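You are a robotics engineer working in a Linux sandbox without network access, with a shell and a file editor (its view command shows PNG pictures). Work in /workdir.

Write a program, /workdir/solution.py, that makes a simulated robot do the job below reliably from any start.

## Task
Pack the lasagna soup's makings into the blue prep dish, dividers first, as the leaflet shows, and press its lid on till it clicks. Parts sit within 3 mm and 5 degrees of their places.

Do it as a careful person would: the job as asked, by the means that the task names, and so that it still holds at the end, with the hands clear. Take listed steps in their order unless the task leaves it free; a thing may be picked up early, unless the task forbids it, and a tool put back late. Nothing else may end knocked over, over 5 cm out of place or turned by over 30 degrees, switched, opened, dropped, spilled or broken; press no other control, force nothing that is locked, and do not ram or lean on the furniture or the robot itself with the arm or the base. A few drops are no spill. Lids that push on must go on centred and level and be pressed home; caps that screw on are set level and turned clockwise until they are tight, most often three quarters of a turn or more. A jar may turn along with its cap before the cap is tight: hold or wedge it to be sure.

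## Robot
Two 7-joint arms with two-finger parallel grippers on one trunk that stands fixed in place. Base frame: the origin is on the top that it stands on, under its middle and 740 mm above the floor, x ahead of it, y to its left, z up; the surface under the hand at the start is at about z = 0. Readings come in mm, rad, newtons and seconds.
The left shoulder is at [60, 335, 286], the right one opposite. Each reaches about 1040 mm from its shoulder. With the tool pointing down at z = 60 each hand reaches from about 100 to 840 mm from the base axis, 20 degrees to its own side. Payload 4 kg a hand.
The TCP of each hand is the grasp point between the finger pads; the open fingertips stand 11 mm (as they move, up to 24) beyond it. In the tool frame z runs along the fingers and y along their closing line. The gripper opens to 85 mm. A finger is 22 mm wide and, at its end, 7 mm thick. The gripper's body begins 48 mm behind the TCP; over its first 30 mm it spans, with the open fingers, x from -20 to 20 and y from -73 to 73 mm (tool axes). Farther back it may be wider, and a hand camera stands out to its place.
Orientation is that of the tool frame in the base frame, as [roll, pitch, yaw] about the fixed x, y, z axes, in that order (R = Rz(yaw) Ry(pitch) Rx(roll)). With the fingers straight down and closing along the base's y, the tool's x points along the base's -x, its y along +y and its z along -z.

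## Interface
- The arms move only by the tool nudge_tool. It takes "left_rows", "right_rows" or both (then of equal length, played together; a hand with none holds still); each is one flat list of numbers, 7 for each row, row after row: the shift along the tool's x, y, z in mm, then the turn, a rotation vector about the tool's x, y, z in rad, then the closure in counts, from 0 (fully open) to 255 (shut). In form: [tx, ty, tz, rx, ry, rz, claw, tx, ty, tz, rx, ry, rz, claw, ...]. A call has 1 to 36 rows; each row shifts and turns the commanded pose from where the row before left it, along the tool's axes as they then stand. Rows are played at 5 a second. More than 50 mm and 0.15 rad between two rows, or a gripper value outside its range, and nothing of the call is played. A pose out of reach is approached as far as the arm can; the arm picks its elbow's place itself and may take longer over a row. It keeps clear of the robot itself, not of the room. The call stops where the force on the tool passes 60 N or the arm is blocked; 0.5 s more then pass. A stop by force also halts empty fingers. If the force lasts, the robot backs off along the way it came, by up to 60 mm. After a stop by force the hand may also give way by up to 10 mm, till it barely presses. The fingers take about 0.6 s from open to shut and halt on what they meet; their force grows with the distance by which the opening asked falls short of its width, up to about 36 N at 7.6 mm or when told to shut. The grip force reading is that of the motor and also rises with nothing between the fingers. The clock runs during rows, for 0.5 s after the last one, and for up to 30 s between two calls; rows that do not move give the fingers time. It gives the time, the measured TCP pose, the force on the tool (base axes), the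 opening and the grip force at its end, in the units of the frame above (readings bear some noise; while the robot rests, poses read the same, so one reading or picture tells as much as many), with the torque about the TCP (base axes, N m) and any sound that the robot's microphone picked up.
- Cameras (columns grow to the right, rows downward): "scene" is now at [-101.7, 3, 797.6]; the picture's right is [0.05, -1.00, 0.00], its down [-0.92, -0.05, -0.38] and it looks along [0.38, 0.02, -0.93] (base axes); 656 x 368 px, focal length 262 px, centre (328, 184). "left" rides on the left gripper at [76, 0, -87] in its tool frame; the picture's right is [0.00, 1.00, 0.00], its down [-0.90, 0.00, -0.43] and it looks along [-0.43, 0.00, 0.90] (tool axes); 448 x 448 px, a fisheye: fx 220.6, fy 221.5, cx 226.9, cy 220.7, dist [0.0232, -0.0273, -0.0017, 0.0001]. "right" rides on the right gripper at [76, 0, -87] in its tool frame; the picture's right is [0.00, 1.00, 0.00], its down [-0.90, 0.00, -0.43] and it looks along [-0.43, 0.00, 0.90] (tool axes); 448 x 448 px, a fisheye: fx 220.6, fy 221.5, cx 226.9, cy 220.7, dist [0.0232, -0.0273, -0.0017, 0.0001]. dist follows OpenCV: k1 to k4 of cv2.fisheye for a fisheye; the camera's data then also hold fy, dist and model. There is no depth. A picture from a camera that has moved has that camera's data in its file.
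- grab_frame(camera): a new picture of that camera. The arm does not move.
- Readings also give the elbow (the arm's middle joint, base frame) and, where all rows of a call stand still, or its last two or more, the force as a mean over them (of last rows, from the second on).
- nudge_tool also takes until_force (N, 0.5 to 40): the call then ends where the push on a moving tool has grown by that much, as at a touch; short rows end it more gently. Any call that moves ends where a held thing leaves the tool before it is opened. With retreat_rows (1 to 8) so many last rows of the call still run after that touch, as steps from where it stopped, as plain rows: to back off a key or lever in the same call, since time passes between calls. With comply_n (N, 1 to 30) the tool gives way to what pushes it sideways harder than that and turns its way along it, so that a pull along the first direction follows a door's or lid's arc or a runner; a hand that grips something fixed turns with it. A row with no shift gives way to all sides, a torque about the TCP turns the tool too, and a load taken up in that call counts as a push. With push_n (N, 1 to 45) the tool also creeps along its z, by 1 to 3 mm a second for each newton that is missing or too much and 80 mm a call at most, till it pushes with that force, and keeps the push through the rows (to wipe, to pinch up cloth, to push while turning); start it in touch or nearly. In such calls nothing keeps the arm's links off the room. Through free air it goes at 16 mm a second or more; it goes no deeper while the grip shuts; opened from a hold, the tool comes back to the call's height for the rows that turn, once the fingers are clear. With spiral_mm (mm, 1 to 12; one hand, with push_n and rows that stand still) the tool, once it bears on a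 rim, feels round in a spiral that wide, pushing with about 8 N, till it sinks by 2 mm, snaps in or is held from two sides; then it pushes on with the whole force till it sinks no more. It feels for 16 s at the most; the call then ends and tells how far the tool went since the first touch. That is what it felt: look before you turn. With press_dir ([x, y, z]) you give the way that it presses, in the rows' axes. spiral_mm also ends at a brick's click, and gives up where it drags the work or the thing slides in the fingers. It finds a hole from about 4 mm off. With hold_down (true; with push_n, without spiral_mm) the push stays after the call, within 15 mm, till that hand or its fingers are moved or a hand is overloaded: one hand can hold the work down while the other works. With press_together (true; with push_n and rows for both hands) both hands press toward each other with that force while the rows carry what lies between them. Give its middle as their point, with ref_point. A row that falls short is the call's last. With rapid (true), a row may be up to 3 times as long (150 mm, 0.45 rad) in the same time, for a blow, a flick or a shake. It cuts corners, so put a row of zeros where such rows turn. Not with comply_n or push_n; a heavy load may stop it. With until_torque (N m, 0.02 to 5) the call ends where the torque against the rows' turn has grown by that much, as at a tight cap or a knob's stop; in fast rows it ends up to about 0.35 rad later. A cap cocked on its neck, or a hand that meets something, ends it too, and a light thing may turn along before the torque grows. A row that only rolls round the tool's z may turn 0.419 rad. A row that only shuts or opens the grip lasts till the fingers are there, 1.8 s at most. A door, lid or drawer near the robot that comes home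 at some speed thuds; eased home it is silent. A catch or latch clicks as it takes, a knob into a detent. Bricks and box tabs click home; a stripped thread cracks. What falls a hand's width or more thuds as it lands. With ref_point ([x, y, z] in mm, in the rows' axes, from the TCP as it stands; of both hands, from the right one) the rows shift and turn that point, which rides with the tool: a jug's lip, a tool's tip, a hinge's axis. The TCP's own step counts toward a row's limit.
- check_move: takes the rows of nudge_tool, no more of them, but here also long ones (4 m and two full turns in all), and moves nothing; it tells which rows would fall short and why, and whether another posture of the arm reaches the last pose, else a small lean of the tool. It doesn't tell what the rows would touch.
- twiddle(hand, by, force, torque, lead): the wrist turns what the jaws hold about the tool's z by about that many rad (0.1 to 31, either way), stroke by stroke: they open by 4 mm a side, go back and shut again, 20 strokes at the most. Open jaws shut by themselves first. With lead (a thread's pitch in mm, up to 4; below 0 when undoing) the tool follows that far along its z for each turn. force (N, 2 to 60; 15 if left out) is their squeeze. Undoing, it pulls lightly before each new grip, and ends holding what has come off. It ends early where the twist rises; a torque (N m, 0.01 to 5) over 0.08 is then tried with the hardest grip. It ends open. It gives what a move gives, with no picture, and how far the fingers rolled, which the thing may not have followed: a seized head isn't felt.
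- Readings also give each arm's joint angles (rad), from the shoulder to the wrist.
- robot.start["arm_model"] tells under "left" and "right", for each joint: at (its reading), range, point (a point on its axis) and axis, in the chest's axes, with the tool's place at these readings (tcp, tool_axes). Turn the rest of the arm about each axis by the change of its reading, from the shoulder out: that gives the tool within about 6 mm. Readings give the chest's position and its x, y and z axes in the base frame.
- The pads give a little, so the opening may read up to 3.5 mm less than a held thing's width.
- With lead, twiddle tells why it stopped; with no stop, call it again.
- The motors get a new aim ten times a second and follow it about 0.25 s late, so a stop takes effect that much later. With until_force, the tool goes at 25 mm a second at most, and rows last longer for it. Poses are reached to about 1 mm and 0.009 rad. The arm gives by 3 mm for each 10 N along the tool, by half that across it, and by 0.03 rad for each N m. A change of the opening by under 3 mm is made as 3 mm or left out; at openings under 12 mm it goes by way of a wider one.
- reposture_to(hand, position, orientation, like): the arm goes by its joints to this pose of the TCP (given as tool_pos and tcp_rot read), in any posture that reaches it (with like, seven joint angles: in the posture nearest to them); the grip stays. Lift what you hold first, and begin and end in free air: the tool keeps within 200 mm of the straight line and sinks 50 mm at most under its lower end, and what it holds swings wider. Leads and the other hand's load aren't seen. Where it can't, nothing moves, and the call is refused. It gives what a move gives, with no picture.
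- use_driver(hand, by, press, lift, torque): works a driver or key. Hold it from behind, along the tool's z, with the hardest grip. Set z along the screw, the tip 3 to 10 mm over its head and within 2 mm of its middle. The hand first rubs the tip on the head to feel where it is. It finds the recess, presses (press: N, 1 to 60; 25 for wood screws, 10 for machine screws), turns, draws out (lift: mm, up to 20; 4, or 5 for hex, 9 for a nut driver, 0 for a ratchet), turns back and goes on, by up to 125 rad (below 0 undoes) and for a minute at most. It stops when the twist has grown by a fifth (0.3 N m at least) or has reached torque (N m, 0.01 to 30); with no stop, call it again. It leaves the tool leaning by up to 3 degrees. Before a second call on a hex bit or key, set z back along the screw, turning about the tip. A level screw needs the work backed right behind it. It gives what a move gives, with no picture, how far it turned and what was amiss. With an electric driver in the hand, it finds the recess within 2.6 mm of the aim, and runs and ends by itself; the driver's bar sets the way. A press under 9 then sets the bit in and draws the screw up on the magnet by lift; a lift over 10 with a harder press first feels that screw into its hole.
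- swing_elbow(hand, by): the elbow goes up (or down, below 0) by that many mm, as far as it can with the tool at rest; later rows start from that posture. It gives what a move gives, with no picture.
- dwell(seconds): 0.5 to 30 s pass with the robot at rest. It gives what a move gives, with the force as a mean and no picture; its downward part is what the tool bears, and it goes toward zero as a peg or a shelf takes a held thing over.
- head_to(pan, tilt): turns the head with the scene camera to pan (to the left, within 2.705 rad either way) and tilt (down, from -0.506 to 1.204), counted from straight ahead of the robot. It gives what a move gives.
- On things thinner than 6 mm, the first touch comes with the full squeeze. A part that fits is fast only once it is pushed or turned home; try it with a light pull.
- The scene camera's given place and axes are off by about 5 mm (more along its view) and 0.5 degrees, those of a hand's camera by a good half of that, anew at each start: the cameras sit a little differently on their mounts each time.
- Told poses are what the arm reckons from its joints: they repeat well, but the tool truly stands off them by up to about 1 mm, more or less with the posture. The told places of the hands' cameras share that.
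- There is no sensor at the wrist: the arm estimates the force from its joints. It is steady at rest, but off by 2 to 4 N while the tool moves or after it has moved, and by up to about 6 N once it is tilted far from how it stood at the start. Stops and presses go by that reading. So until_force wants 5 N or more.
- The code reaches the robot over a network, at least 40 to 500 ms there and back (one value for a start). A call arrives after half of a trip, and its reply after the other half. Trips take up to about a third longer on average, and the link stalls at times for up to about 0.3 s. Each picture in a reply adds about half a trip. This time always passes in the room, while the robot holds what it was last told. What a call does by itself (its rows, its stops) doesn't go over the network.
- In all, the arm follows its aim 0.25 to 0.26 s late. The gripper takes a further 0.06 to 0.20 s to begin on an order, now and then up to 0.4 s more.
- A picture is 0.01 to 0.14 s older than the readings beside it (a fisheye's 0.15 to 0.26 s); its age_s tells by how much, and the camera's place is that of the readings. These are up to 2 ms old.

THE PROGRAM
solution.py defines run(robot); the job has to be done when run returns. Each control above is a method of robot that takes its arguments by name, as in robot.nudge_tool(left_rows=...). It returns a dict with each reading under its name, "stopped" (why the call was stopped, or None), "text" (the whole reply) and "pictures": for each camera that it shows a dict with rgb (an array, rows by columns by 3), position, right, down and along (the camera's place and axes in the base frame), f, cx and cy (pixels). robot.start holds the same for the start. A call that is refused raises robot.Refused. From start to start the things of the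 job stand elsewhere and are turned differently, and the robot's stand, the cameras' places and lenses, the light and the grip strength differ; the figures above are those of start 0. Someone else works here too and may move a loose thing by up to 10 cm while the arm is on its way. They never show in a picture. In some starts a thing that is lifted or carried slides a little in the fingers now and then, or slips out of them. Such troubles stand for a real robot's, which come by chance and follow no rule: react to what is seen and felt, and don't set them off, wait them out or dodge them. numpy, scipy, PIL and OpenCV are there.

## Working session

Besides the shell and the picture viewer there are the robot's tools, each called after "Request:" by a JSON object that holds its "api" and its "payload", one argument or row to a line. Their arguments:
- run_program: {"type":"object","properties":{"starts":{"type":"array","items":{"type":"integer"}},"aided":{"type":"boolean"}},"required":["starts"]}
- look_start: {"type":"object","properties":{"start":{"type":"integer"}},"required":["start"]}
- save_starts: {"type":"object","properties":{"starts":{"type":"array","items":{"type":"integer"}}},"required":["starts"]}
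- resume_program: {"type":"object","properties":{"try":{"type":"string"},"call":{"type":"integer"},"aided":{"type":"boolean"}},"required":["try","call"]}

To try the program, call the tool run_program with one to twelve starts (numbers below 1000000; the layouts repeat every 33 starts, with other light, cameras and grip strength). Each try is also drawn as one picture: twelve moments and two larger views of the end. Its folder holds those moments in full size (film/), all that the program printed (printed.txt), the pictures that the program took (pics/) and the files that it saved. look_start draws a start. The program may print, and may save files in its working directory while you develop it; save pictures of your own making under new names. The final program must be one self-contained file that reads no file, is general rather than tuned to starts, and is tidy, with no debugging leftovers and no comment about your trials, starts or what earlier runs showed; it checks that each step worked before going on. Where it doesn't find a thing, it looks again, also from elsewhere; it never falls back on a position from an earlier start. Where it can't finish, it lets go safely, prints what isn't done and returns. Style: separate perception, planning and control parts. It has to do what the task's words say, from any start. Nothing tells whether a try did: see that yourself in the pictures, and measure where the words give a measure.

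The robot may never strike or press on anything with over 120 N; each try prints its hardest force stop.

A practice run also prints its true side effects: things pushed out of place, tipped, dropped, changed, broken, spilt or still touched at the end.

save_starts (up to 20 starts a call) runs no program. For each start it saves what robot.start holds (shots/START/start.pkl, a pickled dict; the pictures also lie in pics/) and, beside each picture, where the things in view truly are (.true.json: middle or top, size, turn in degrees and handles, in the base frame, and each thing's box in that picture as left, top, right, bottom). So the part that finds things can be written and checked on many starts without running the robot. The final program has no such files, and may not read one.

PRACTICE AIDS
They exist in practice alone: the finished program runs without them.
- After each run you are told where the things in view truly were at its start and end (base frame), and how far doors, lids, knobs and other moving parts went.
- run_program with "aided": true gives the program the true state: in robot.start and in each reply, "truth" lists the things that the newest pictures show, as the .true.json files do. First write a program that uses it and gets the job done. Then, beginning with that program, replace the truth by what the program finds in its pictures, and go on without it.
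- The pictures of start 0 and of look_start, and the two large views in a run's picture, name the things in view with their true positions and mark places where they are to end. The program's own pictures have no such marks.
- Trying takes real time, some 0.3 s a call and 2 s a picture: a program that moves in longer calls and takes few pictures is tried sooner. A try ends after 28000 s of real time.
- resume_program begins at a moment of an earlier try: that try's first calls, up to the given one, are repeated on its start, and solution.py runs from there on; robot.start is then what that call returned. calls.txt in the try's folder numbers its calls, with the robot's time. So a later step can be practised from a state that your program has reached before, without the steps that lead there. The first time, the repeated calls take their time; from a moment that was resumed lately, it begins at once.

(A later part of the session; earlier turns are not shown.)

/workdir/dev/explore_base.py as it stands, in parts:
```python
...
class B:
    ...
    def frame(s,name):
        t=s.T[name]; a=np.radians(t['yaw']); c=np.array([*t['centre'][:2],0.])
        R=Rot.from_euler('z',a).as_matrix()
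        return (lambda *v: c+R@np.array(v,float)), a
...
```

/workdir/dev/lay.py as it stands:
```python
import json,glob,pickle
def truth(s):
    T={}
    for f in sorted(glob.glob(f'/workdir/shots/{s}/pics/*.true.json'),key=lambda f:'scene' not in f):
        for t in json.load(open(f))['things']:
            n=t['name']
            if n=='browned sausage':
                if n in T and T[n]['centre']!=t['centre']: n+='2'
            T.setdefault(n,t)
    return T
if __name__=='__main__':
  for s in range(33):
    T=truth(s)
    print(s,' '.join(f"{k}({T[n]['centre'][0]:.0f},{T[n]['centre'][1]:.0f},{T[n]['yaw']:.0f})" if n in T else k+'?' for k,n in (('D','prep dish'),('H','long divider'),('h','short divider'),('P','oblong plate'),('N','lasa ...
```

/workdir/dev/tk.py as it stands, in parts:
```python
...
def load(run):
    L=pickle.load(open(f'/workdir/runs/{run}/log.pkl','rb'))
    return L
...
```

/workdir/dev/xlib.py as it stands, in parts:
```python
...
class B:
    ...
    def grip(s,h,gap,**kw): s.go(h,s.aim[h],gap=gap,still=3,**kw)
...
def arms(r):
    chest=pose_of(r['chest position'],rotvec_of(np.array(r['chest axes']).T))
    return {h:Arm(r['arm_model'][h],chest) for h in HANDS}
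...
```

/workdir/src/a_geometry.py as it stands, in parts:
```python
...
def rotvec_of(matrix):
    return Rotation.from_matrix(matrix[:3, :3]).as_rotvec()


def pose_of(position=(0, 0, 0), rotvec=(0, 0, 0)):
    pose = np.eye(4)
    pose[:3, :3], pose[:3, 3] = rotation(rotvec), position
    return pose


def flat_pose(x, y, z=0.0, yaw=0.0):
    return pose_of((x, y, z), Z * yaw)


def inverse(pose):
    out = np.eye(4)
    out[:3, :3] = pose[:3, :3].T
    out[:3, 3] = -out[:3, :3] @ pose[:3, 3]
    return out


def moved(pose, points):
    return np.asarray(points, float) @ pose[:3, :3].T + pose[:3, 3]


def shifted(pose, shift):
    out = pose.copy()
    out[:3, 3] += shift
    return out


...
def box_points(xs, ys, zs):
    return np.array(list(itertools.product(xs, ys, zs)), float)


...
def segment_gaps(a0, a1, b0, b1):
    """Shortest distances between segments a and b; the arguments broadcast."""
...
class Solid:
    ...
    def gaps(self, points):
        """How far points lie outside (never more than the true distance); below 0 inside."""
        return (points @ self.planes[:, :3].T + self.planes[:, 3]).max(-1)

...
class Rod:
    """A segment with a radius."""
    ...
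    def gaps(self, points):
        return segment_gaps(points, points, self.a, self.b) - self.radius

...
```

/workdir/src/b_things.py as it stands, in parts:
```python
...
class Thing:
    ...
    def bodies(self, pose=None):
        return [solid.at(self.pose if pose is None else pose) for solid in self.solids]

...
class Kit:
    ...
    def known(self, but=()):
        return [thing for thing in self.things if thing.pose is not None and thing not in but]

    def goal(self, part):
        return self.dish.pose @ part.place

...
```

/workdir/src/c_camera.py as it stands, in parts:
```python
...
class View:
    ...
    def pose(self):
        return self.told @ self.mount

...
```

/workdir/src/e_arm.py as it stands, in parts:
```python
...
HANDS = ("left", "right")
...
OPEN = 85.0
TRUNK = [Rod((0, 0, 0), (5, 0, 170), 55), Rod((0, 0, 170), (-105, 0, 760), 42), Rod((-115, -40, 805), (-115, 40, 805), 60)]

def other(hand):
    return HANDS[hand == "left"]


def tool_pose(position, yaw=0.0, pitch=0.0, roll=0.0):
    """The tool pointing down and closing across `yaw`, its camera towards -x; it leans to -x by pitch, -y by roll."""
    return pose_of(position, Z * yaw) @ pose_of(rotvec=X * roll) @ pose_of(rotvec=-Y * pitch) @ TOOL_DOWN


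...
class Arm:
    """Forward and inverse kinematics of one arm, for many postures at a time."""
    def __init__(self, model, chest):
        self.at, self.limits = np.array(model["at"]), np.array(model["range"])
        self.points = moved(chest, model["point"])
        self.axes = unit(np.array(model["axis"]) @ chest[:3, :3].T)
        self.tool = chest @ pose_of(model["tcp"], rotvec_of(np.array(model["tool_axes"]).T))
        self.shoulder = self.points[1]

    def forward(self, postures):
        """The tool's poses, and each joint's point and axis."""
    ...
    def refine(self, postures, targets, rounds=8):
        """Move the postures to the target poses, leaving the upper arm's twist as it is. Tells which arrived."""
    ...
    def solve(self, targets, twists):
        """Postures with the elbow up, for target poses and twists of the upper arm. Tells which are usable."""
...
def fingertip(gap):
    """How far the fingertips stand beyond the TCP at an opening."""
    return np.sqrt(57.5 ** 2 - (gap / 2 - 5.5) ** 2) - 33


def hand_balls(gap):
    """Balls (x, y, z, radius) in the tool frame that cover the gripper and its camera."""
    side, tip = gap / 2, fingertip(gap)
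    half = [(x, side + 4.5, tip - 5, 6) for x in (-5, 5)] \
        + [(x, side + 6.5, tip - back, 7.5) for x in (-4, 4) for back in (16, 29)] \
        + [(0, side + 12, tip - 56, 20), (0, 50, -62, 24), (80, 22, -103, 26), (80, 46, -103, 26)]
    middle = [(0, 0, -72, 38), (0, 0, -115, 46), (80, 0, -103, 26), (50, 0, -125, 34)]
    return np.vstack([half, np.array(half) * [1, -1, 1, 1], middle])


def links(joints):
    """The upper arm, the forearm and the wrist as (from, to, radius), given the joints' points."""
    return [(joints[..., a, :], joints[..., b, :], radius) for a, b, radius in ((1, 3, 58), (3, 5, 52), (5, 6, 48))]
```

View /workdir/view/a.png

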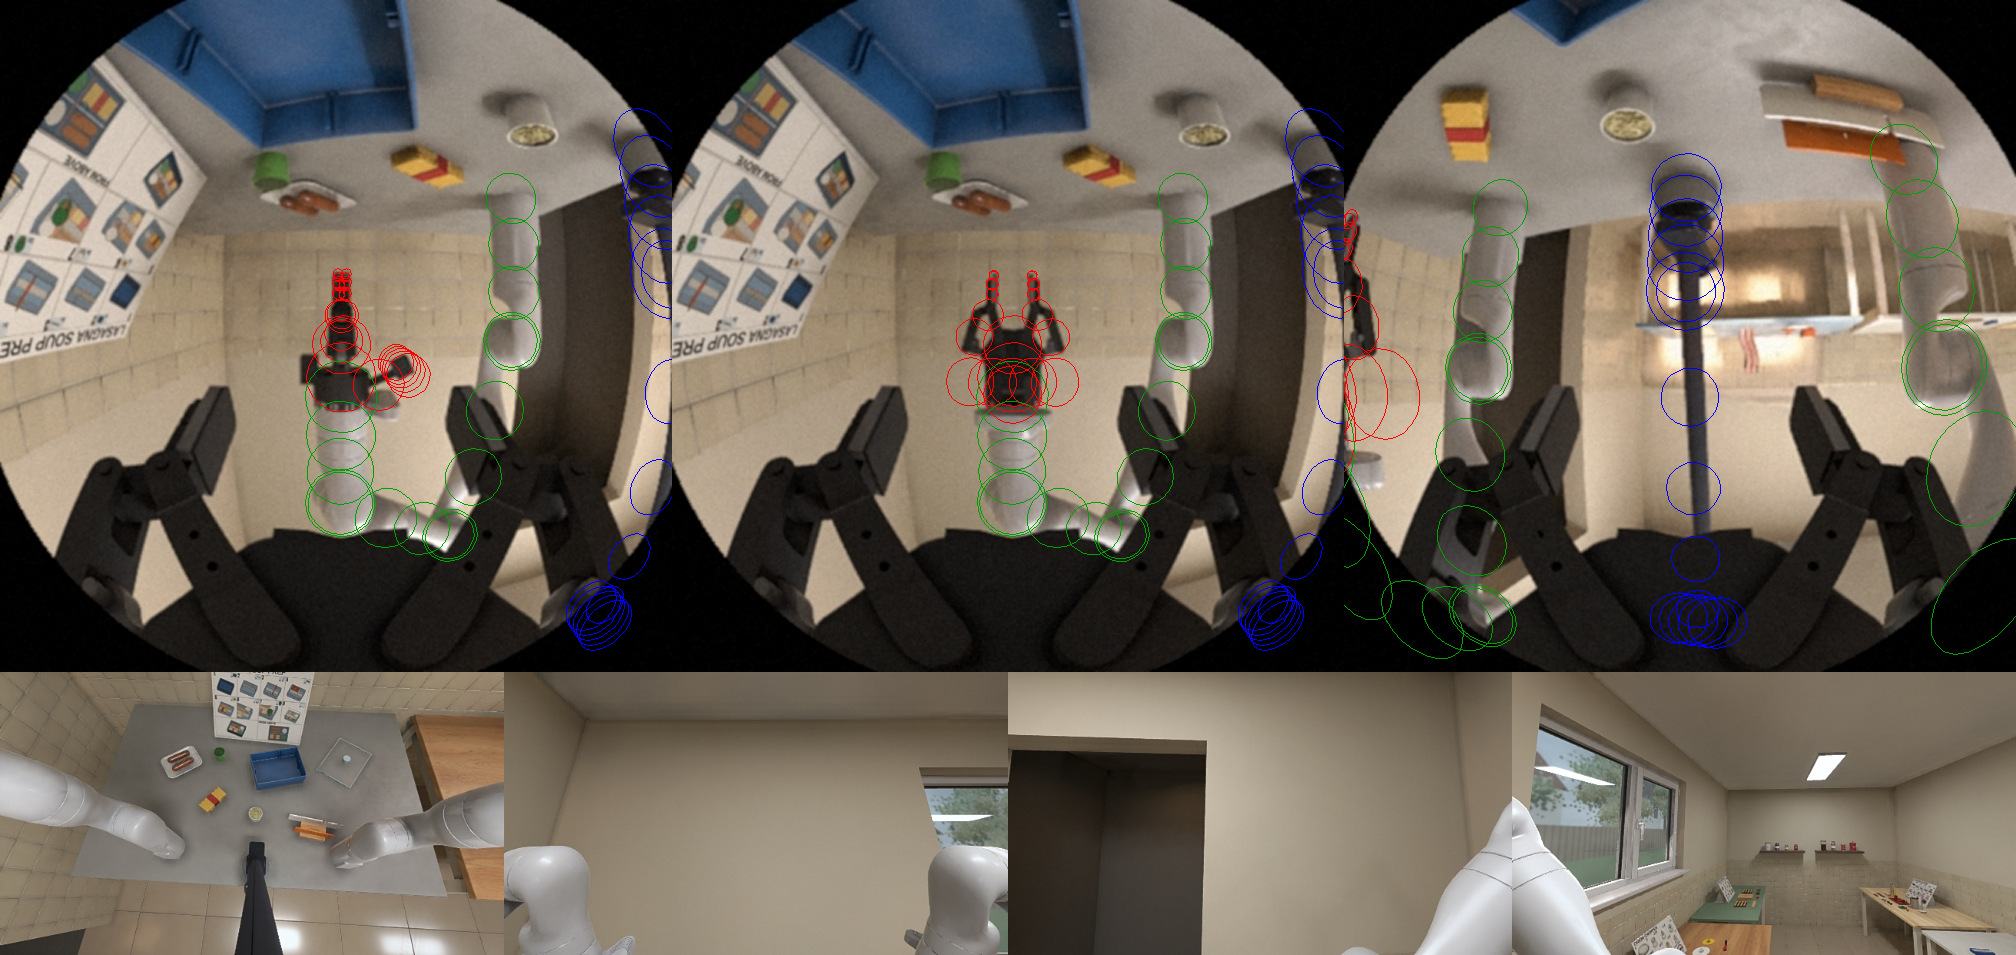

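```bash
cd /workdir; python3 - <<'E'
s=open('/workdir/src/e_arm.py').read()
s=s.replace('''        + [(0, side + 12, tip - 56, 20), (0, 50, -62, 24), (80, 22, -103, 26), (80, 46, -103, 26)]
    middle = [(0, 0, -72, 38), (0, 0, -115, 46), (80, 0, -103, 26), (50, 0, -125, 34)]
''','''        + [(0, side + 12, tip - 56, 20), (0, 50, -62, 24), (55, 26, -152, 27)]
    middle = [(0, 0, -72, 38), (0, 0, -115, 46), (80, 0, -100, 26), (52, 0, -120, 22), (-38, 0, -100, 24)]
''').replace("Rod((0, 0, 0), (5, 0, 170), 55), Rod((0, 0, 170), (-105, 0, 760), 42)","Rod((0, 0, 0), (5, 0, 130), 52), Rod((-10, 0, 130), (-105, 0, 760), 35)")
open('/workdir/src/e_arm.py','w').write(s)
E
cat > src/f_plan.py <<'E'

# ======================================================================================================
# Planning: grips, postures and routes
# ======================================================================================================

CARRY = 135.0  # the TCP's height between things
PARKED = np.array([0.25, -0.15, 0.0, 0.9, 0.0, 1.9])  # the hand stands high over its own side
TWISTS = np.array([0.0, -0.35, 0.35, -0.8, 0.8, -1.2, 1.2])
PITCHES = (0.0, -0.15, 0.15, -0.3, 0.3, -0.45, 0.45, -0.6, 0.6)


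@dataclass(frozen=True)
class Handling:
    """How a shape is taken: always across its y, from above."""
    width: float  # between the pads
    opening: float  # on the way down to it
    squeeze: float  # the opening asked while it is held
    tips: float  # the fingertips' height over its underside
    offsets: tuple = (0.0,)  # where along its x it may be taken
    lowest_tips: float = 0.0  # in the dish the fingertips must stay this high, for want of room beside it


HANDLING = {
    "long": Handling(4, 30, 0, 26, (0, -25, 50, -50)),
    "short": Handling(4, 30, 0, 28, (-30, 30, -42, 42)),
    "sausage": Handling(28.5, 39, 24, 9.5, lowest_tips=RIM + 1),
    "noodles": Handling(50, 68, 44, 16, (0, -20, 20), lowest_tips=RIM - 4.5),
    "onion": Handling(54.5, 72, 50, 32),
    "spinach": Handling(54.5, 72, 50, 32),
    "lid": Handling(KNOB, 56, 0, LID_TOP + 3)}


@dataclass
class Plan:
    """One way to bring a part into the dish. `grip` is the tool's pose in the part's frame."""
    hand: str
    grip: np.ndarray
    source: np.ndarray  # the part's pose, turned as the grip needs it
    place: np.ndarray  # its pose in the dish, turned likewise
    over_source: np.ndarray  # the arm's postures at carrying height
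    over_place: np.ndarray


def grips_for(part):
    """Tool poses in the part's frame, and how awkward each is."""
    handling, grips, costs = HANDLING[part.shape], [], []
    flips = (0.0, np.pi) if part.period == FULL_TURN else (0.0,)
    for offset, pitch, flip in itertools.product(handling.offsets, PITCHES, flips):
        tips = handling.tips + (11 * abs(np.sin(pitch)) if part.shape == "lid" else 0)
        grips.append(tool_pose((offset, 0, tips), flip, pitch) @ pose_of(-Z * fingertip(handling.width)))
        costs.append(abs(offset) / 60 + 6 * abs(pitch) + (0.4 if pitch else 0))
    return np.array(grips), np.array(costs)


def release_pose(part, goal, grip):
    """Where the tool lets a part go: with the part on its place, or as near over it as the fingers get."""
    handling, tool = HANDLING[part.shape], goal @ grip
    lean = abs(tool[2, 0])
    lowest_tips = DIVIDER_TOP - 4 if part.period == ROUND and lean > 0.1 else handling.lowest_tips
    tips = (tool @ [0, 0, fingertip(handling.width), 1])[2] - 11 * lean
    return shifted(tool, Z * max(lowest_tips - tips, 0))


def load_balls(part, grip):
    """Balls in the tool frame along the edges of a held part."""
    length, width, height = part.size
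    xs, ys = (np.linspace(-side / 2, side / 2, int(side // 40) + 2) for side in (length, width))
    points = moved(inverse(grip), box_points(xs, ys, (4, height - 4)))
    return np.column_stack([points, np.full(len(points), 4.0)])


class Planner:
    """Finds postures and routes that keep clear of the robot, the table and all that is known to stand on it."""

    def __init__(self, arms, kit, posture_of):
        self.arms, self.kit, self.posture_of = arms, kit, posture_of

    def parked(self, hand):
        return np.append(PARKED, np.clip(self.posture_of(hand)[6], -2.6, 2.6))

    def clearance(self, hand, postures, balls, idle=None, ignore=()):
        """For each posture, the room left around the arm and `balls`; `idle` is the other arm's posture."""
        arm = self.arms[hand]
        tools, joints, _ = arm.forward(postures)
        spots = [(a + s * (b - a), r) for a, b, r in links(joints) for s in (0.25, 0.5, 0.75, 1.0)]
        centres = np.concatenate([np.stack([c for c, _ in spots], 1),
                                  balls[:, :3] @ tools[:, :3, :3].transpose(0, 2, 1) + tools[:, None, :3, 3]], 1)
        radii = np.concatenate([[r for _, r in spots], balls[:, 3]])
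        room = centres[..., 2] + 4

        idle_tool, idle_joints, _ = self.arms[other(hand)].forward(self.posture_of(other(hand)) if idle is None else idle)
        rods = [Rod(*link) for link in links(idle_joints[0])] + [Rod(idle_joints[0, 6], idle_tool[0, :3, 3], 100)]
        for rod in (*rods, self.arms[other(hand)].pedestal, *TRUNK):
            room = np.minimum(room, rod.gaps(centres) - 6)
        room[:, 4:] = np.minimum(room[:, 4:], arm.pedestal.gaps(centres[:, 4:]) - 6)

        for thing in self.kit.known(ignore):
            near = np.linalg.norm(centres - thing.pose[:3, 3], axis=-1) < np.linalg.norm(thing.size) + 130
            for body in thing.bodies():
                room[near] = np.minimum(room[near], body.gaps(centres[near]) - (12 if thing is self.kit.leaflet else 0))
        if self.kit.leaflet.pose is not None:  # a wall may stand right behind it
            room[:, 3:] = np.minimum(room[:, 3:], 115 - moved(inverse(self.kit.leaflet.pose), centres[:, 3:])[..., 1])
        return (room - radii).min(1)

    def postures_for(self, hand, poses, balls, ignore=(), heights=None):
        """Postures over each pose (poses by twists) from which the tool can go straight down to it, and their costs."""
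        arm, lows = self.arms[hand], np.repeat(poses, len(TWISTS), 0)
        highs = lows.copy()
        highs[:, 2, 3] = np.maximum(CARRY, lows[:, 2, 3]) if heights is None else heights
        high, usable = arm.solve(highs, np.tile(TWISTS, len(poses)))
        costs = np.full(len(lows), np.inf)
        if usable.any():
            low, arrived = arm.refine(high[usable], lows[usable])
            room, play = np.inf, np.inf
            for postures in (high[usable], (high[usable] + low) / 2, low):
                room = np.minimum(room, self.clearance(hand, postures, balls, self.parked(other(hand)), ignore))
                play = np.minimum(play, np.minimum(arm.play(postures), postures[:, 3] - 0.2))
            cost = 0.6 * np.abs(low[:, 2]) + 8 * np.maximum(0.22 - play, 0) + 0.1 * np.maximum(20 - room, 0)
            costs[usable] = np.where(arrived & (room > -1) & (play > 0.05), cost, np.inf)
        return high.reshape(len(poses), -1, 7), costs.reshape(len(poses), -1)

    def effort(self, hand, postures):
        """The cost of bringing an arm to postures, and the other one out of its way."""
        return 0.15 * (np.abs(postures - self.posture_of(hand)).max(-1)
                       + np.abs(self.parked(other(hand)) - self.posture_of(other(hand))).max())

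    def stands(self, poses, costs=0.0, hands=HANDS, balls=None):
        """Yield (hand, index of the pose, posture) to bring a hand to any of the poses, the best first."""
        options = []
        for hand in hands:
            postures, cost = self.postures_for(hand, poses, hand_balls(OPEN) if balls is None else balls,
                                               heights=np.repeat(poses[:, 2, 3], len(TWISTS)))
            cost = cost + self.effort(hand, postures) + np.reshape(costs, (-1, 1))
            options += [(cost[i, k], hand, i, postures[i, k]) for i, k in enumerate(cost.argmin(1))]
        for cost, *option in sorted(options, key=lambda option: option[0]):
            if np.isfinite(cost):
                yield option

    def plans(self, part):
        """Yield ways to bring a part from where it lies to its place, the best first."""
        handling, (grips, awkward) = HANDLING[part.shape], grips_for(part)
        places = [part.place @ flat_pose(0, 0, 0, a) for a in np.arange(0, 6, part.period or HALF_TURN)]
        sources = [part.pose @ flat_pose(0, 0, 0, a) for a in np.arange(0, 6, part.period or np.pi / 6)]
        picks = np.array([source @ grip for grip in grips for source in sources])
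        puts = np.array([release_pose(part, self.kit.dish.pose @ place, grip) for grip in grips for place in places])
        in_dish = [thing for thing in self.kit.things if thing.packed or thing in (self.kit.dish, part)]
        options = []
        for hand in HANDS:
            first, first_cost = self.postures_for(hand, picks, hand_balls(handling.opening), [part])
            last, last_cost = self.postures_for(hand, puts, hand_balls(handling.width + 4), in_dish)
            first, last = (q.reshape(len(grips), -1, 7) for q in (first, last))
            costs = awkward[:, None, None] + last_cost.reshape(len(grips), 1, -1) \
                + (first_cost.reshape(len(grips), -1) + self.effort(hand, first))[:, :, None] \
                + 0.15 * np.abs(first[:, :, None] - last[:, None]).max(-1)
            for g, s in itertools.product(range(len(grips)), range(len(sources))):
                table = costs[g, s * len(TWISTS):(s + 1) * len(TWISTS)]
                i, k = np.unravel_index(table.argmin(), table.shape)
                options.append((table[i, k], Plan(hand, grips[g], sources[s], places[k // len(TWISTS)],
                                                  first[g, s * len(TWISTS) + i], last[g, k])))
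        for cost, plan in sorted(options, key=lambda option: option[0]):
            if np.isfinite(cost):
                yield plan

    def routes(self, hand, goal, balls, ignore=()):
        """Yield lists of postures that lead the arm to `goal` with room to spare, the shortest first."""
        arm, start = self.arms[hand], self.posture_of(hand)
        needed = min(15.0, self.clearance(hand, np.array([start, goal]), balls, ignore=ignore).min() - 2)
        lifts = [np.array([0, -up, 0, fold, 0, up - fold, 0]) for up, fold in
                 ((0.12, 0), (0.25, 0), (0.3, 0.25), (0.45, 0), (0.5, 0.4), (0.7, 0.3), (0.35, -0.35), (0.6, -0.6))]
        ways = [[], [np.append(start[:6], goal[6])], [np.append(goal[:6], start[6])]]
        for lift in lifts:
            ways += [[(start + goal) / 2 + lift], [start + lift], [goal + lift], [start + lift, goal + lift]]
        ways = [np.array([start, *way, goal]) for way in ways]
        for way in sorted(ways, key=lambda way: np.abs(np.diff(way, axis=0)).max(1).sum() + 0.3 * len(way)):
            path = np.vstack([np.linspace(a, b, int(np.abs(b - a).max() / 0.04) + 2) for a, b in zip(way, way[1:])])
            if arm.play(way[1:]).min() > 0.03 and self.clearance(hand, path, balls, ignore=ignore).min() >= needed:
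                yield [stop for a, b in zip(way, way[1:]) for stop in self.legs(arm, a, b)]

    def legs(self, arm, start, end):
        """Split a joint move into legs on which the tool strays little from the straight line."""
        tcp = arm.forward(np.linspace(start, end, 12))[0][:, :3, 3]
        if segment_gaps(tcp, tcp, tcp[0], tcp[-1]).max() < 130 and tcp[:, 2].min() > min(tcp[0, 2], tcp[-1, 2]) - 30:
            return [end]
        return self.legs(arm, start, (start + end) / 2) + self.legs(arm, (start + end) / 2, end)
E
python3 - <<'E'
s=open('/workdir/src/e_arm.py').read()
s=s.replace('''        self.shoulder = self.points[1]
''','''        self.shoulder = self.points[1]
        self.pedestal = Rod(self.points[0] * [1, 1, 0], self.shoulder, 52)
''')
open('/workdir/src/e_arm.py','w').write(s)
E
cat > dev/plantest.py <<'E'
import sys,pickle,time; sys.path.insert(0,'/workdir/dev')
for f in ('a_geometry','b_things','c_camera','e_arm','f_plan'): exec(open(f'/workdir/src/{f}.py').read())
from lay import truth
np.set_printoptions(precision=2,suppress=True,linewidth=170)
NAMES={'prep dish':'prep dish','leaflet':'leaflet','long divider':'long divider','short divider':'short divider','first sausage':'browned sausage','second sausage':'browned sausage2','noodle bundle':'lasagna noodle bundle','onion tub':'onion tub','spinach tub':'spinach tub','lid':'dish lid'}
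for s in map(int,sys.argv[1:]):
    d=pickle.load(open(f'/workdir/shots/{s}/start.pkl','rb')); T=truth(s); kit=Kit()
    for t in kit.things:
        if NAMES[t.name] in T: u=T[NAMES[t.name]]; t.pose=flat_pose(*u['centre'][:2],t.rest,np.radians(u['yaw']))
    chest=pose_of(d['chest position'],rotvec_of(np.array(d['chest axes']).T)); arms={h:Arm(d['arm_model'][h],chest) for h in HANDS}
    Q={h:np.array(d[h+'_joint angles']) for h in HANDS}; pl=Planner(arms,kit,Q.get); line=f'{s}:'; t0=time.time(); trav=0
    def go(h,q,balls,ign=()):
        global trav
        r=next(pl.routes(h,q,balls,ign),None)
        if r is None: Q[h]=q; return '!NOROUTE'
        trav+=np.abs(np.diff([Q[h]]+r,axis=0)).max(1).sum(); Q[h]=q; return '' if len(r)==1 else f'+{len(r)-1}'
    for p in kit.parts+[kit.lid]:
        if p.pose is None: line+=' ?'; continue
        plan=next(pl.plans(p),None)
        if plan is None: line+=f' {p.shape}:NONE'; continue
        h=plan.hand; a=go(other(h),pl.parked(other(h)),hand_balls(85))+go(h,plan.over_source,hand_balls(85))
        a+='/'+go(h,plan.over_place,np.vstack([hand_balls(40),load_balls(p,plan.grip)]),[p])
        pit=np.arcsin(plan.grip[2,0])
        line+=f' {p.shape[:3]}:{h[0]}'+(f',p{pit:.2f}' if abs(pit)>.01 else '')+(f',o{(plan.grip@[0,0,fingertip(HANDLING[p.shape].width),1])[0]:.0f}' if len(HANDLING[p.shape].offsets)>1 else '')+(f',t{plan.over_source[2]:.1f}/{plan.over_place[2]:.1f}' if abs(plan.over_source[2])+abs(plan.over_place[2])>.1 else '')+(a if a!='/' else '')
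        p.pose=kit.dish.pose@plan.place; p.packed=True
    print(line,f'| {time.time()-t0:.0f}s {trav:.0f}rad')
E
(python3 dev/plantest.py $(seq 0 16) > /tmp/a.txt &  python3 dev/plantest.py $(seq 17 32) > /tmp/b.txt; wait; cat /tmp/a.txt /tmp/b.txt)
```

```text
0: lon:l,o0 sho:l,o42 sau:l sau:l noo:r,o0+1/ oni:r spi:r lid:r | 3s 18rad
1: lon:l,o0+2/ sho:l,o-30 sau:l sau:l noo:r,o0+1/ oni:r spi:r lid:r | 3s 23rad
2: lon:l,o0+1/ sho:l,o-30 sau:l sau:l noo:l,p-0.30,o0 oni:l spi:l lid:r/+1 | 3s 20rad
3: lon:l,o0 sho:l,o30 sau:l sau:l noo:r,o0!NOROUTE/ oni:r,p-0.30 spi:r lid:r/+1 | 3s 18rad
4: lon:l,o0 sho:l,o-30 sau:l sau:l noo:l,p-0.45,o-20 oni:r+1/ spi:r lid:r | 3s 26rad
5: lon:l,o0 sho:l,o42 sau:l sau:l noo:r,o0+3/ oni:r spi:r lid:r | 4s 19rad
6: lon:l,o0 sho:l,o-30 sau:l sau:l noo:r,o0!NOROUTE/ oni:l spi:l lid:r | 4s 24rad
7: lon:l,o0 sho:l,o30 sau:l sau:l noo:l,o0 oni:r+1/ spi:r lid:r | 3s 17rad
8: lon:l,o-25 sho:l,p0.60,o42,t-0.4/0.0/+1 sau:l sau:l noo:r,o-20+1/ oni:r spi:r lid:r/+1 | 3s 28rad
9: lon:l,o0 sho:l,o30 sau:l sau:l noo:l,o-20 oni:r+1!NOROUTE/ spi:r lid:r | 4s 20rad
10: lon:r,o0 sho:r,o30 sau:l,p0.30 sau:l,p0.30 noo:l,o20 oni:l spi:l lid:l | 4s 19rad
11: lon:l,o0 sho:l,o-42/+1 sau:l sau:l noo:r,p-0.15,o-20+1+1/ oni:r spi:r lid:r | 4s 28rad
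12: lon:l,o0!NOROUTE/ sho:l,o30/+1 sau:l sau:l noo:l,p-0.60,o0 oni:l spi:r+1+1/ lid:r/+1 | 3s 25rad
13: lon:l,o0!NOROUTE/ sho:l,o42 sau:l sau:l noo:r,o0!NOROUTE/ oni:r spi:r lid:r | 4s 15rad
14: lon:l,o0 sho:l,o-30 sau:l sau:l noo:l,p-0.45,o-20 oni:l spi:r+1/ lid:r+1/+1 | 3s 22rad
15: lon:l,o0 sho:l,o30 sau:l sau:l noo:r,p0.45,o0!NOROUTE/ oni:r spi:r lid:r | 4s 17rad
16: lon:l,o0 sho:l,o-30 sau:l sau:l noo:r,o20,t-0.4/0.0+1/+1 oni:r spi:r lid:l+1+1/ | 3s 24rad
17: lon:l,o0 sho:l,o-30 sau:l sau:l noo:l,o20 oni:r spi:r,p-0.30 lid:r+1/+1 | 3s 18rad
18: lon:l,o0 sho:l,o30,t0.4/0.0 sau:l sau:l noo:r,o0+1/ oni:r spi:r lid:r/+1 | 3s 21rad
19: lon:l,o-50+1/ sho:l,p0.45,o42/+1 sau:l sau:l noo:l,o0 oni:l spi:l lid:r | 3s 20rad
20: lon:l,o0 sho:l,o-30 sau:l sau:l noo:r,o0+1/ oni:l spi:l lid:r/+1 | 3s 22rad
21: lon:r,o0 sho:r,o-30 sau:l sau:l noo:r,o20+1!NOROUTE/ oni:r spi:r lid:r/+1 | 3s 22rad
22: lon:l,o0+1/ sho:l,o30 sau:l sau:l noo:l,p0.15,o0 oni:r+1/ spi:r,p-0.15 lid:r | 4s 20rad
23: lon:l,o0 sho:l,o30 sau:l sau:l noo:r,p0.30,o20!NOROUTE/ oni:r spi:r lid:r/+1 | 4s 20rad
24: lon:l,o0 sho:l,o30 sau:l sau:l noo:l,o0 oni:r+1+2/ spi:l lid:r+1/+1 | 3s 25rad
25: lon:l,p0.15,o-50 sho:l,o42 sau:l sau:l noo:r,o0+1/ oni:l+1/ spi:l lid:r | 3s 19rad
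26: lon:l,o0+1/ sho:l,o30 sau:l sau:l noo:l,p-0.45,o-20 oni:r!NOROUTE/ spi:r lid:r/+1 | 4s 18rad
27: lon:l,o0!NOROUTE/ sho:l,o30 sau:l sau:l noo:l,o0 oni:r!NOROUTE/ spi:r,p-0.30 lid:r | 4s 17rad
28: lon:l,o0,t0.0/-0.4 sho:l,o42 sau:r,p0.30!NOROUTE/ sau:r,p0.45/+1 noo:r,p0.30,o0 oni:r spi:r lid:r | 4s 24rad
29: lon:l,o0,t0.0/-0.4 sho:l,o-30 sau:l sau:l noo:r,o0!NOROUTE/ oni:r spi:r lid:r | 4s 20rad
30: lon:l,o0+1/ sho:l,o-30 sau:l,t0.0/-0.4 sau:l,t0.0/-0.4 noo:r,o0+1/ oni:r spi:r lid:r | 4s 19rad
31: lon:l,o-25,t0.0/-0.4!NOROUTE/ sho:l,o42 sau:l/+1 sau:l+1/+1 noo:r,o-20!NOROUTE/ oni:r spi:r lid:r+1/+1 | 4s 18rad
32: lon:l,o-25 sho:l,o30 sau:l sau:l noo:r,o0+1/ oni:r,p-0.15 spi:r lid:r | 4s 21rad
```

```bash
cd /workdir; sed -e "s/if r is None: Q\[h\]=q; return '!NOROUTE'/if r is None:\n            path=np.linspace(Q[h],q,12); print(h,Q[h],q,'\\\\n',pl.clearance(h,path,balls,ignore=ign),'\\\\n',arms[h].forward(path)[0][::2,:3,3].round().tolist(),Q[other(h)]); Q[h]=q; return '!NOROUTE'/" dev/plantest.py > /tmp/pt.py; python3 /tmp/pt.py 3 12 13 27
```

```text
right [ 0.25 -0.15  0.    0.9   0.    1.9   2.42] [1.16 0.93 0.   0.95 0.   1.27 1.98] 
 [223.19 230.27 236.77 220.26 170.8  120.83  81.32  48.66  -6.01 -28.77  -1.14  55.8 ] 
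 [[348.0, -255.0, 659.0], [422.0, -168.0, 603.0], [463.0, -62.0, 526.0], [465.0, 49.0, 430.0], [427.0, 150.0, 319.0], [356.0, 228.0, 198.0]] [ 0.25 -0.15  0.    0.9   0.    1.9   0.87]
3: lon:l,o0 sho:l,o30 sau:l sau:l noo:r,o0!NOROUTE/ oni:r,p-0.30 spi:r lid:r/+1 | 3s 18rad
left [-0.02  0.31 -0.61  1.53  0.18  1.36  2.53] [ 1.29  1.09  0.    0.6  -0.    1.46  0.76] 
 [202.38 182.44 164.81 150.21 138.39 100.27  62.76  30.3   10.65  13.12  38.5   53.8 ] 
 [[432.0, 157.0, 313.0], [454.0, 71.0, 300.0], [455.0, -22.0, 275.0], [432.0, -117.0, 242.0], [381.0, -210.0, 202.0], [302.0, -293.0, 158.0]] [ 0.25 -0.15  0.    0.9   0.    1.9   2.51]
12: lon:l,o0!NOROUTE/ sho:l,o30/+1 sau:l sau:l noo:l,p-0.60,o0 oni:l spi:r+1+1/ lid:r/+1 | 3s 25rad
left [ 0.1   0.33 -0.52  1.46  0.16  1.4   2.52] [1.32 1.03 0.   0.73 0.   1.39 0.88] 
 [245.13 216.24 183.92 148.69 111.47  73.88  38.86  11.83   0.96  13.01  44.7   22.67] 
 [[439.0, 136.0, 322.0], [449.0, 52.0, 303.0], [440.0, -37.0, 276.0], [409.0, -127.0, 241.0], [354.0, -212.0, 201.0], [276.0, -287.0, 158.0]] [ 0.25 -0.15  0.    0.9   0.    1.9   2.45]
right [ 0.25 -0.15  0.    0.9   0.    1.9   2.45] [1.22 0.92 0.   0.96 0.   1.26 1.97] 
 [223.34 230.51 236.69 213.26 164.5  112.03  70.81  32.75 -23.9  -41.41  -1.63  63.25] 
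 [[348.0, -255.0, 659.0], [421.0, -164.0, 603.0], [457.0, -54.0, 525.0], [453.0, 60.0, 429.0], [407.0, 164.0, 319.0], [326.0, 242.0, 198.0]] [ 0.25 -0.15  0.    0.9   0.    1.9   0.28]
13: lon:l,o0!NOROUTE/ sho:l,o42 sau:l sau:l noo:r,o0!NOROUTE/ oni:r spi:r lid:r | 3s 15rad
left [-0.02  0.23 -0.52  1.49  0.11  1.45  2.64] [ 1.28  1.05  0.    0.68 -0.    1.41  0.69] 
 [225.53 214.53 198.98 186.86 150.99 108.51  65.9   27.83   3.2    3.75  33.44  56.95] 
 [[422.0, 182.0, 352.0], [449.0, 97.0, 335.0], [454.0, 1.0, 305.0], [433.0, -98.0, 265.0], [383.0, -195.0, 217.0], [303.0, -281.0, 163.0]] [ 0.25 -0.15  0.    0.9   0.    1.9   2.57]
right [ 0.25 -0.15  0.    0.9   0.    1.9   2.57] [ 1.38  1.12  0.    0.52 -0.    1.5  -0.44] 
 [ 223.16  231.54  238.66  170.6   100.04   39.85    2.6   -35.03 -101.22  -66.16   26.11   17.14] 
 [[348.0, -255.0, 659.0], [422.0, -151.0, 613.0], [455.0, -21.0, 541.0], [437.0, 116.0, 447.0], [367.0, 238.0, 333.0], [256.0, 326.0, 204.0]] [ 0.25 -0.15  0.    0.9   0.    1.9   0.36]
27: lon:l,o0!NOROUTE/ sho:l,o30 sau:l sau:l noo:l,o0 oni:r!NOROUTE/ spi:r,p-0.30 lid:r | 3s 17rad
```

```bash
cd /workdir; sed -i 's/PARKED = np.array(\[0.25, -0.15, 0.0, 0.9, 0.0, 1.9\])/PARKED = np.array([0.2, -0.2, 0.0, 0.65, 0.0, 1.3])/' src/f_plan.py; (python3 /tmp/pt.py $(seq 0 16) > /tmp/a.txt &  python3 /tmp/pt.py $(seq 17 32) > /tmp/b.txt; wait; cat /tmp/a.txt /tmp/b.txt) | grep -E -B3 "NOROUTE|NONE"
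```

```text
(no output)
```

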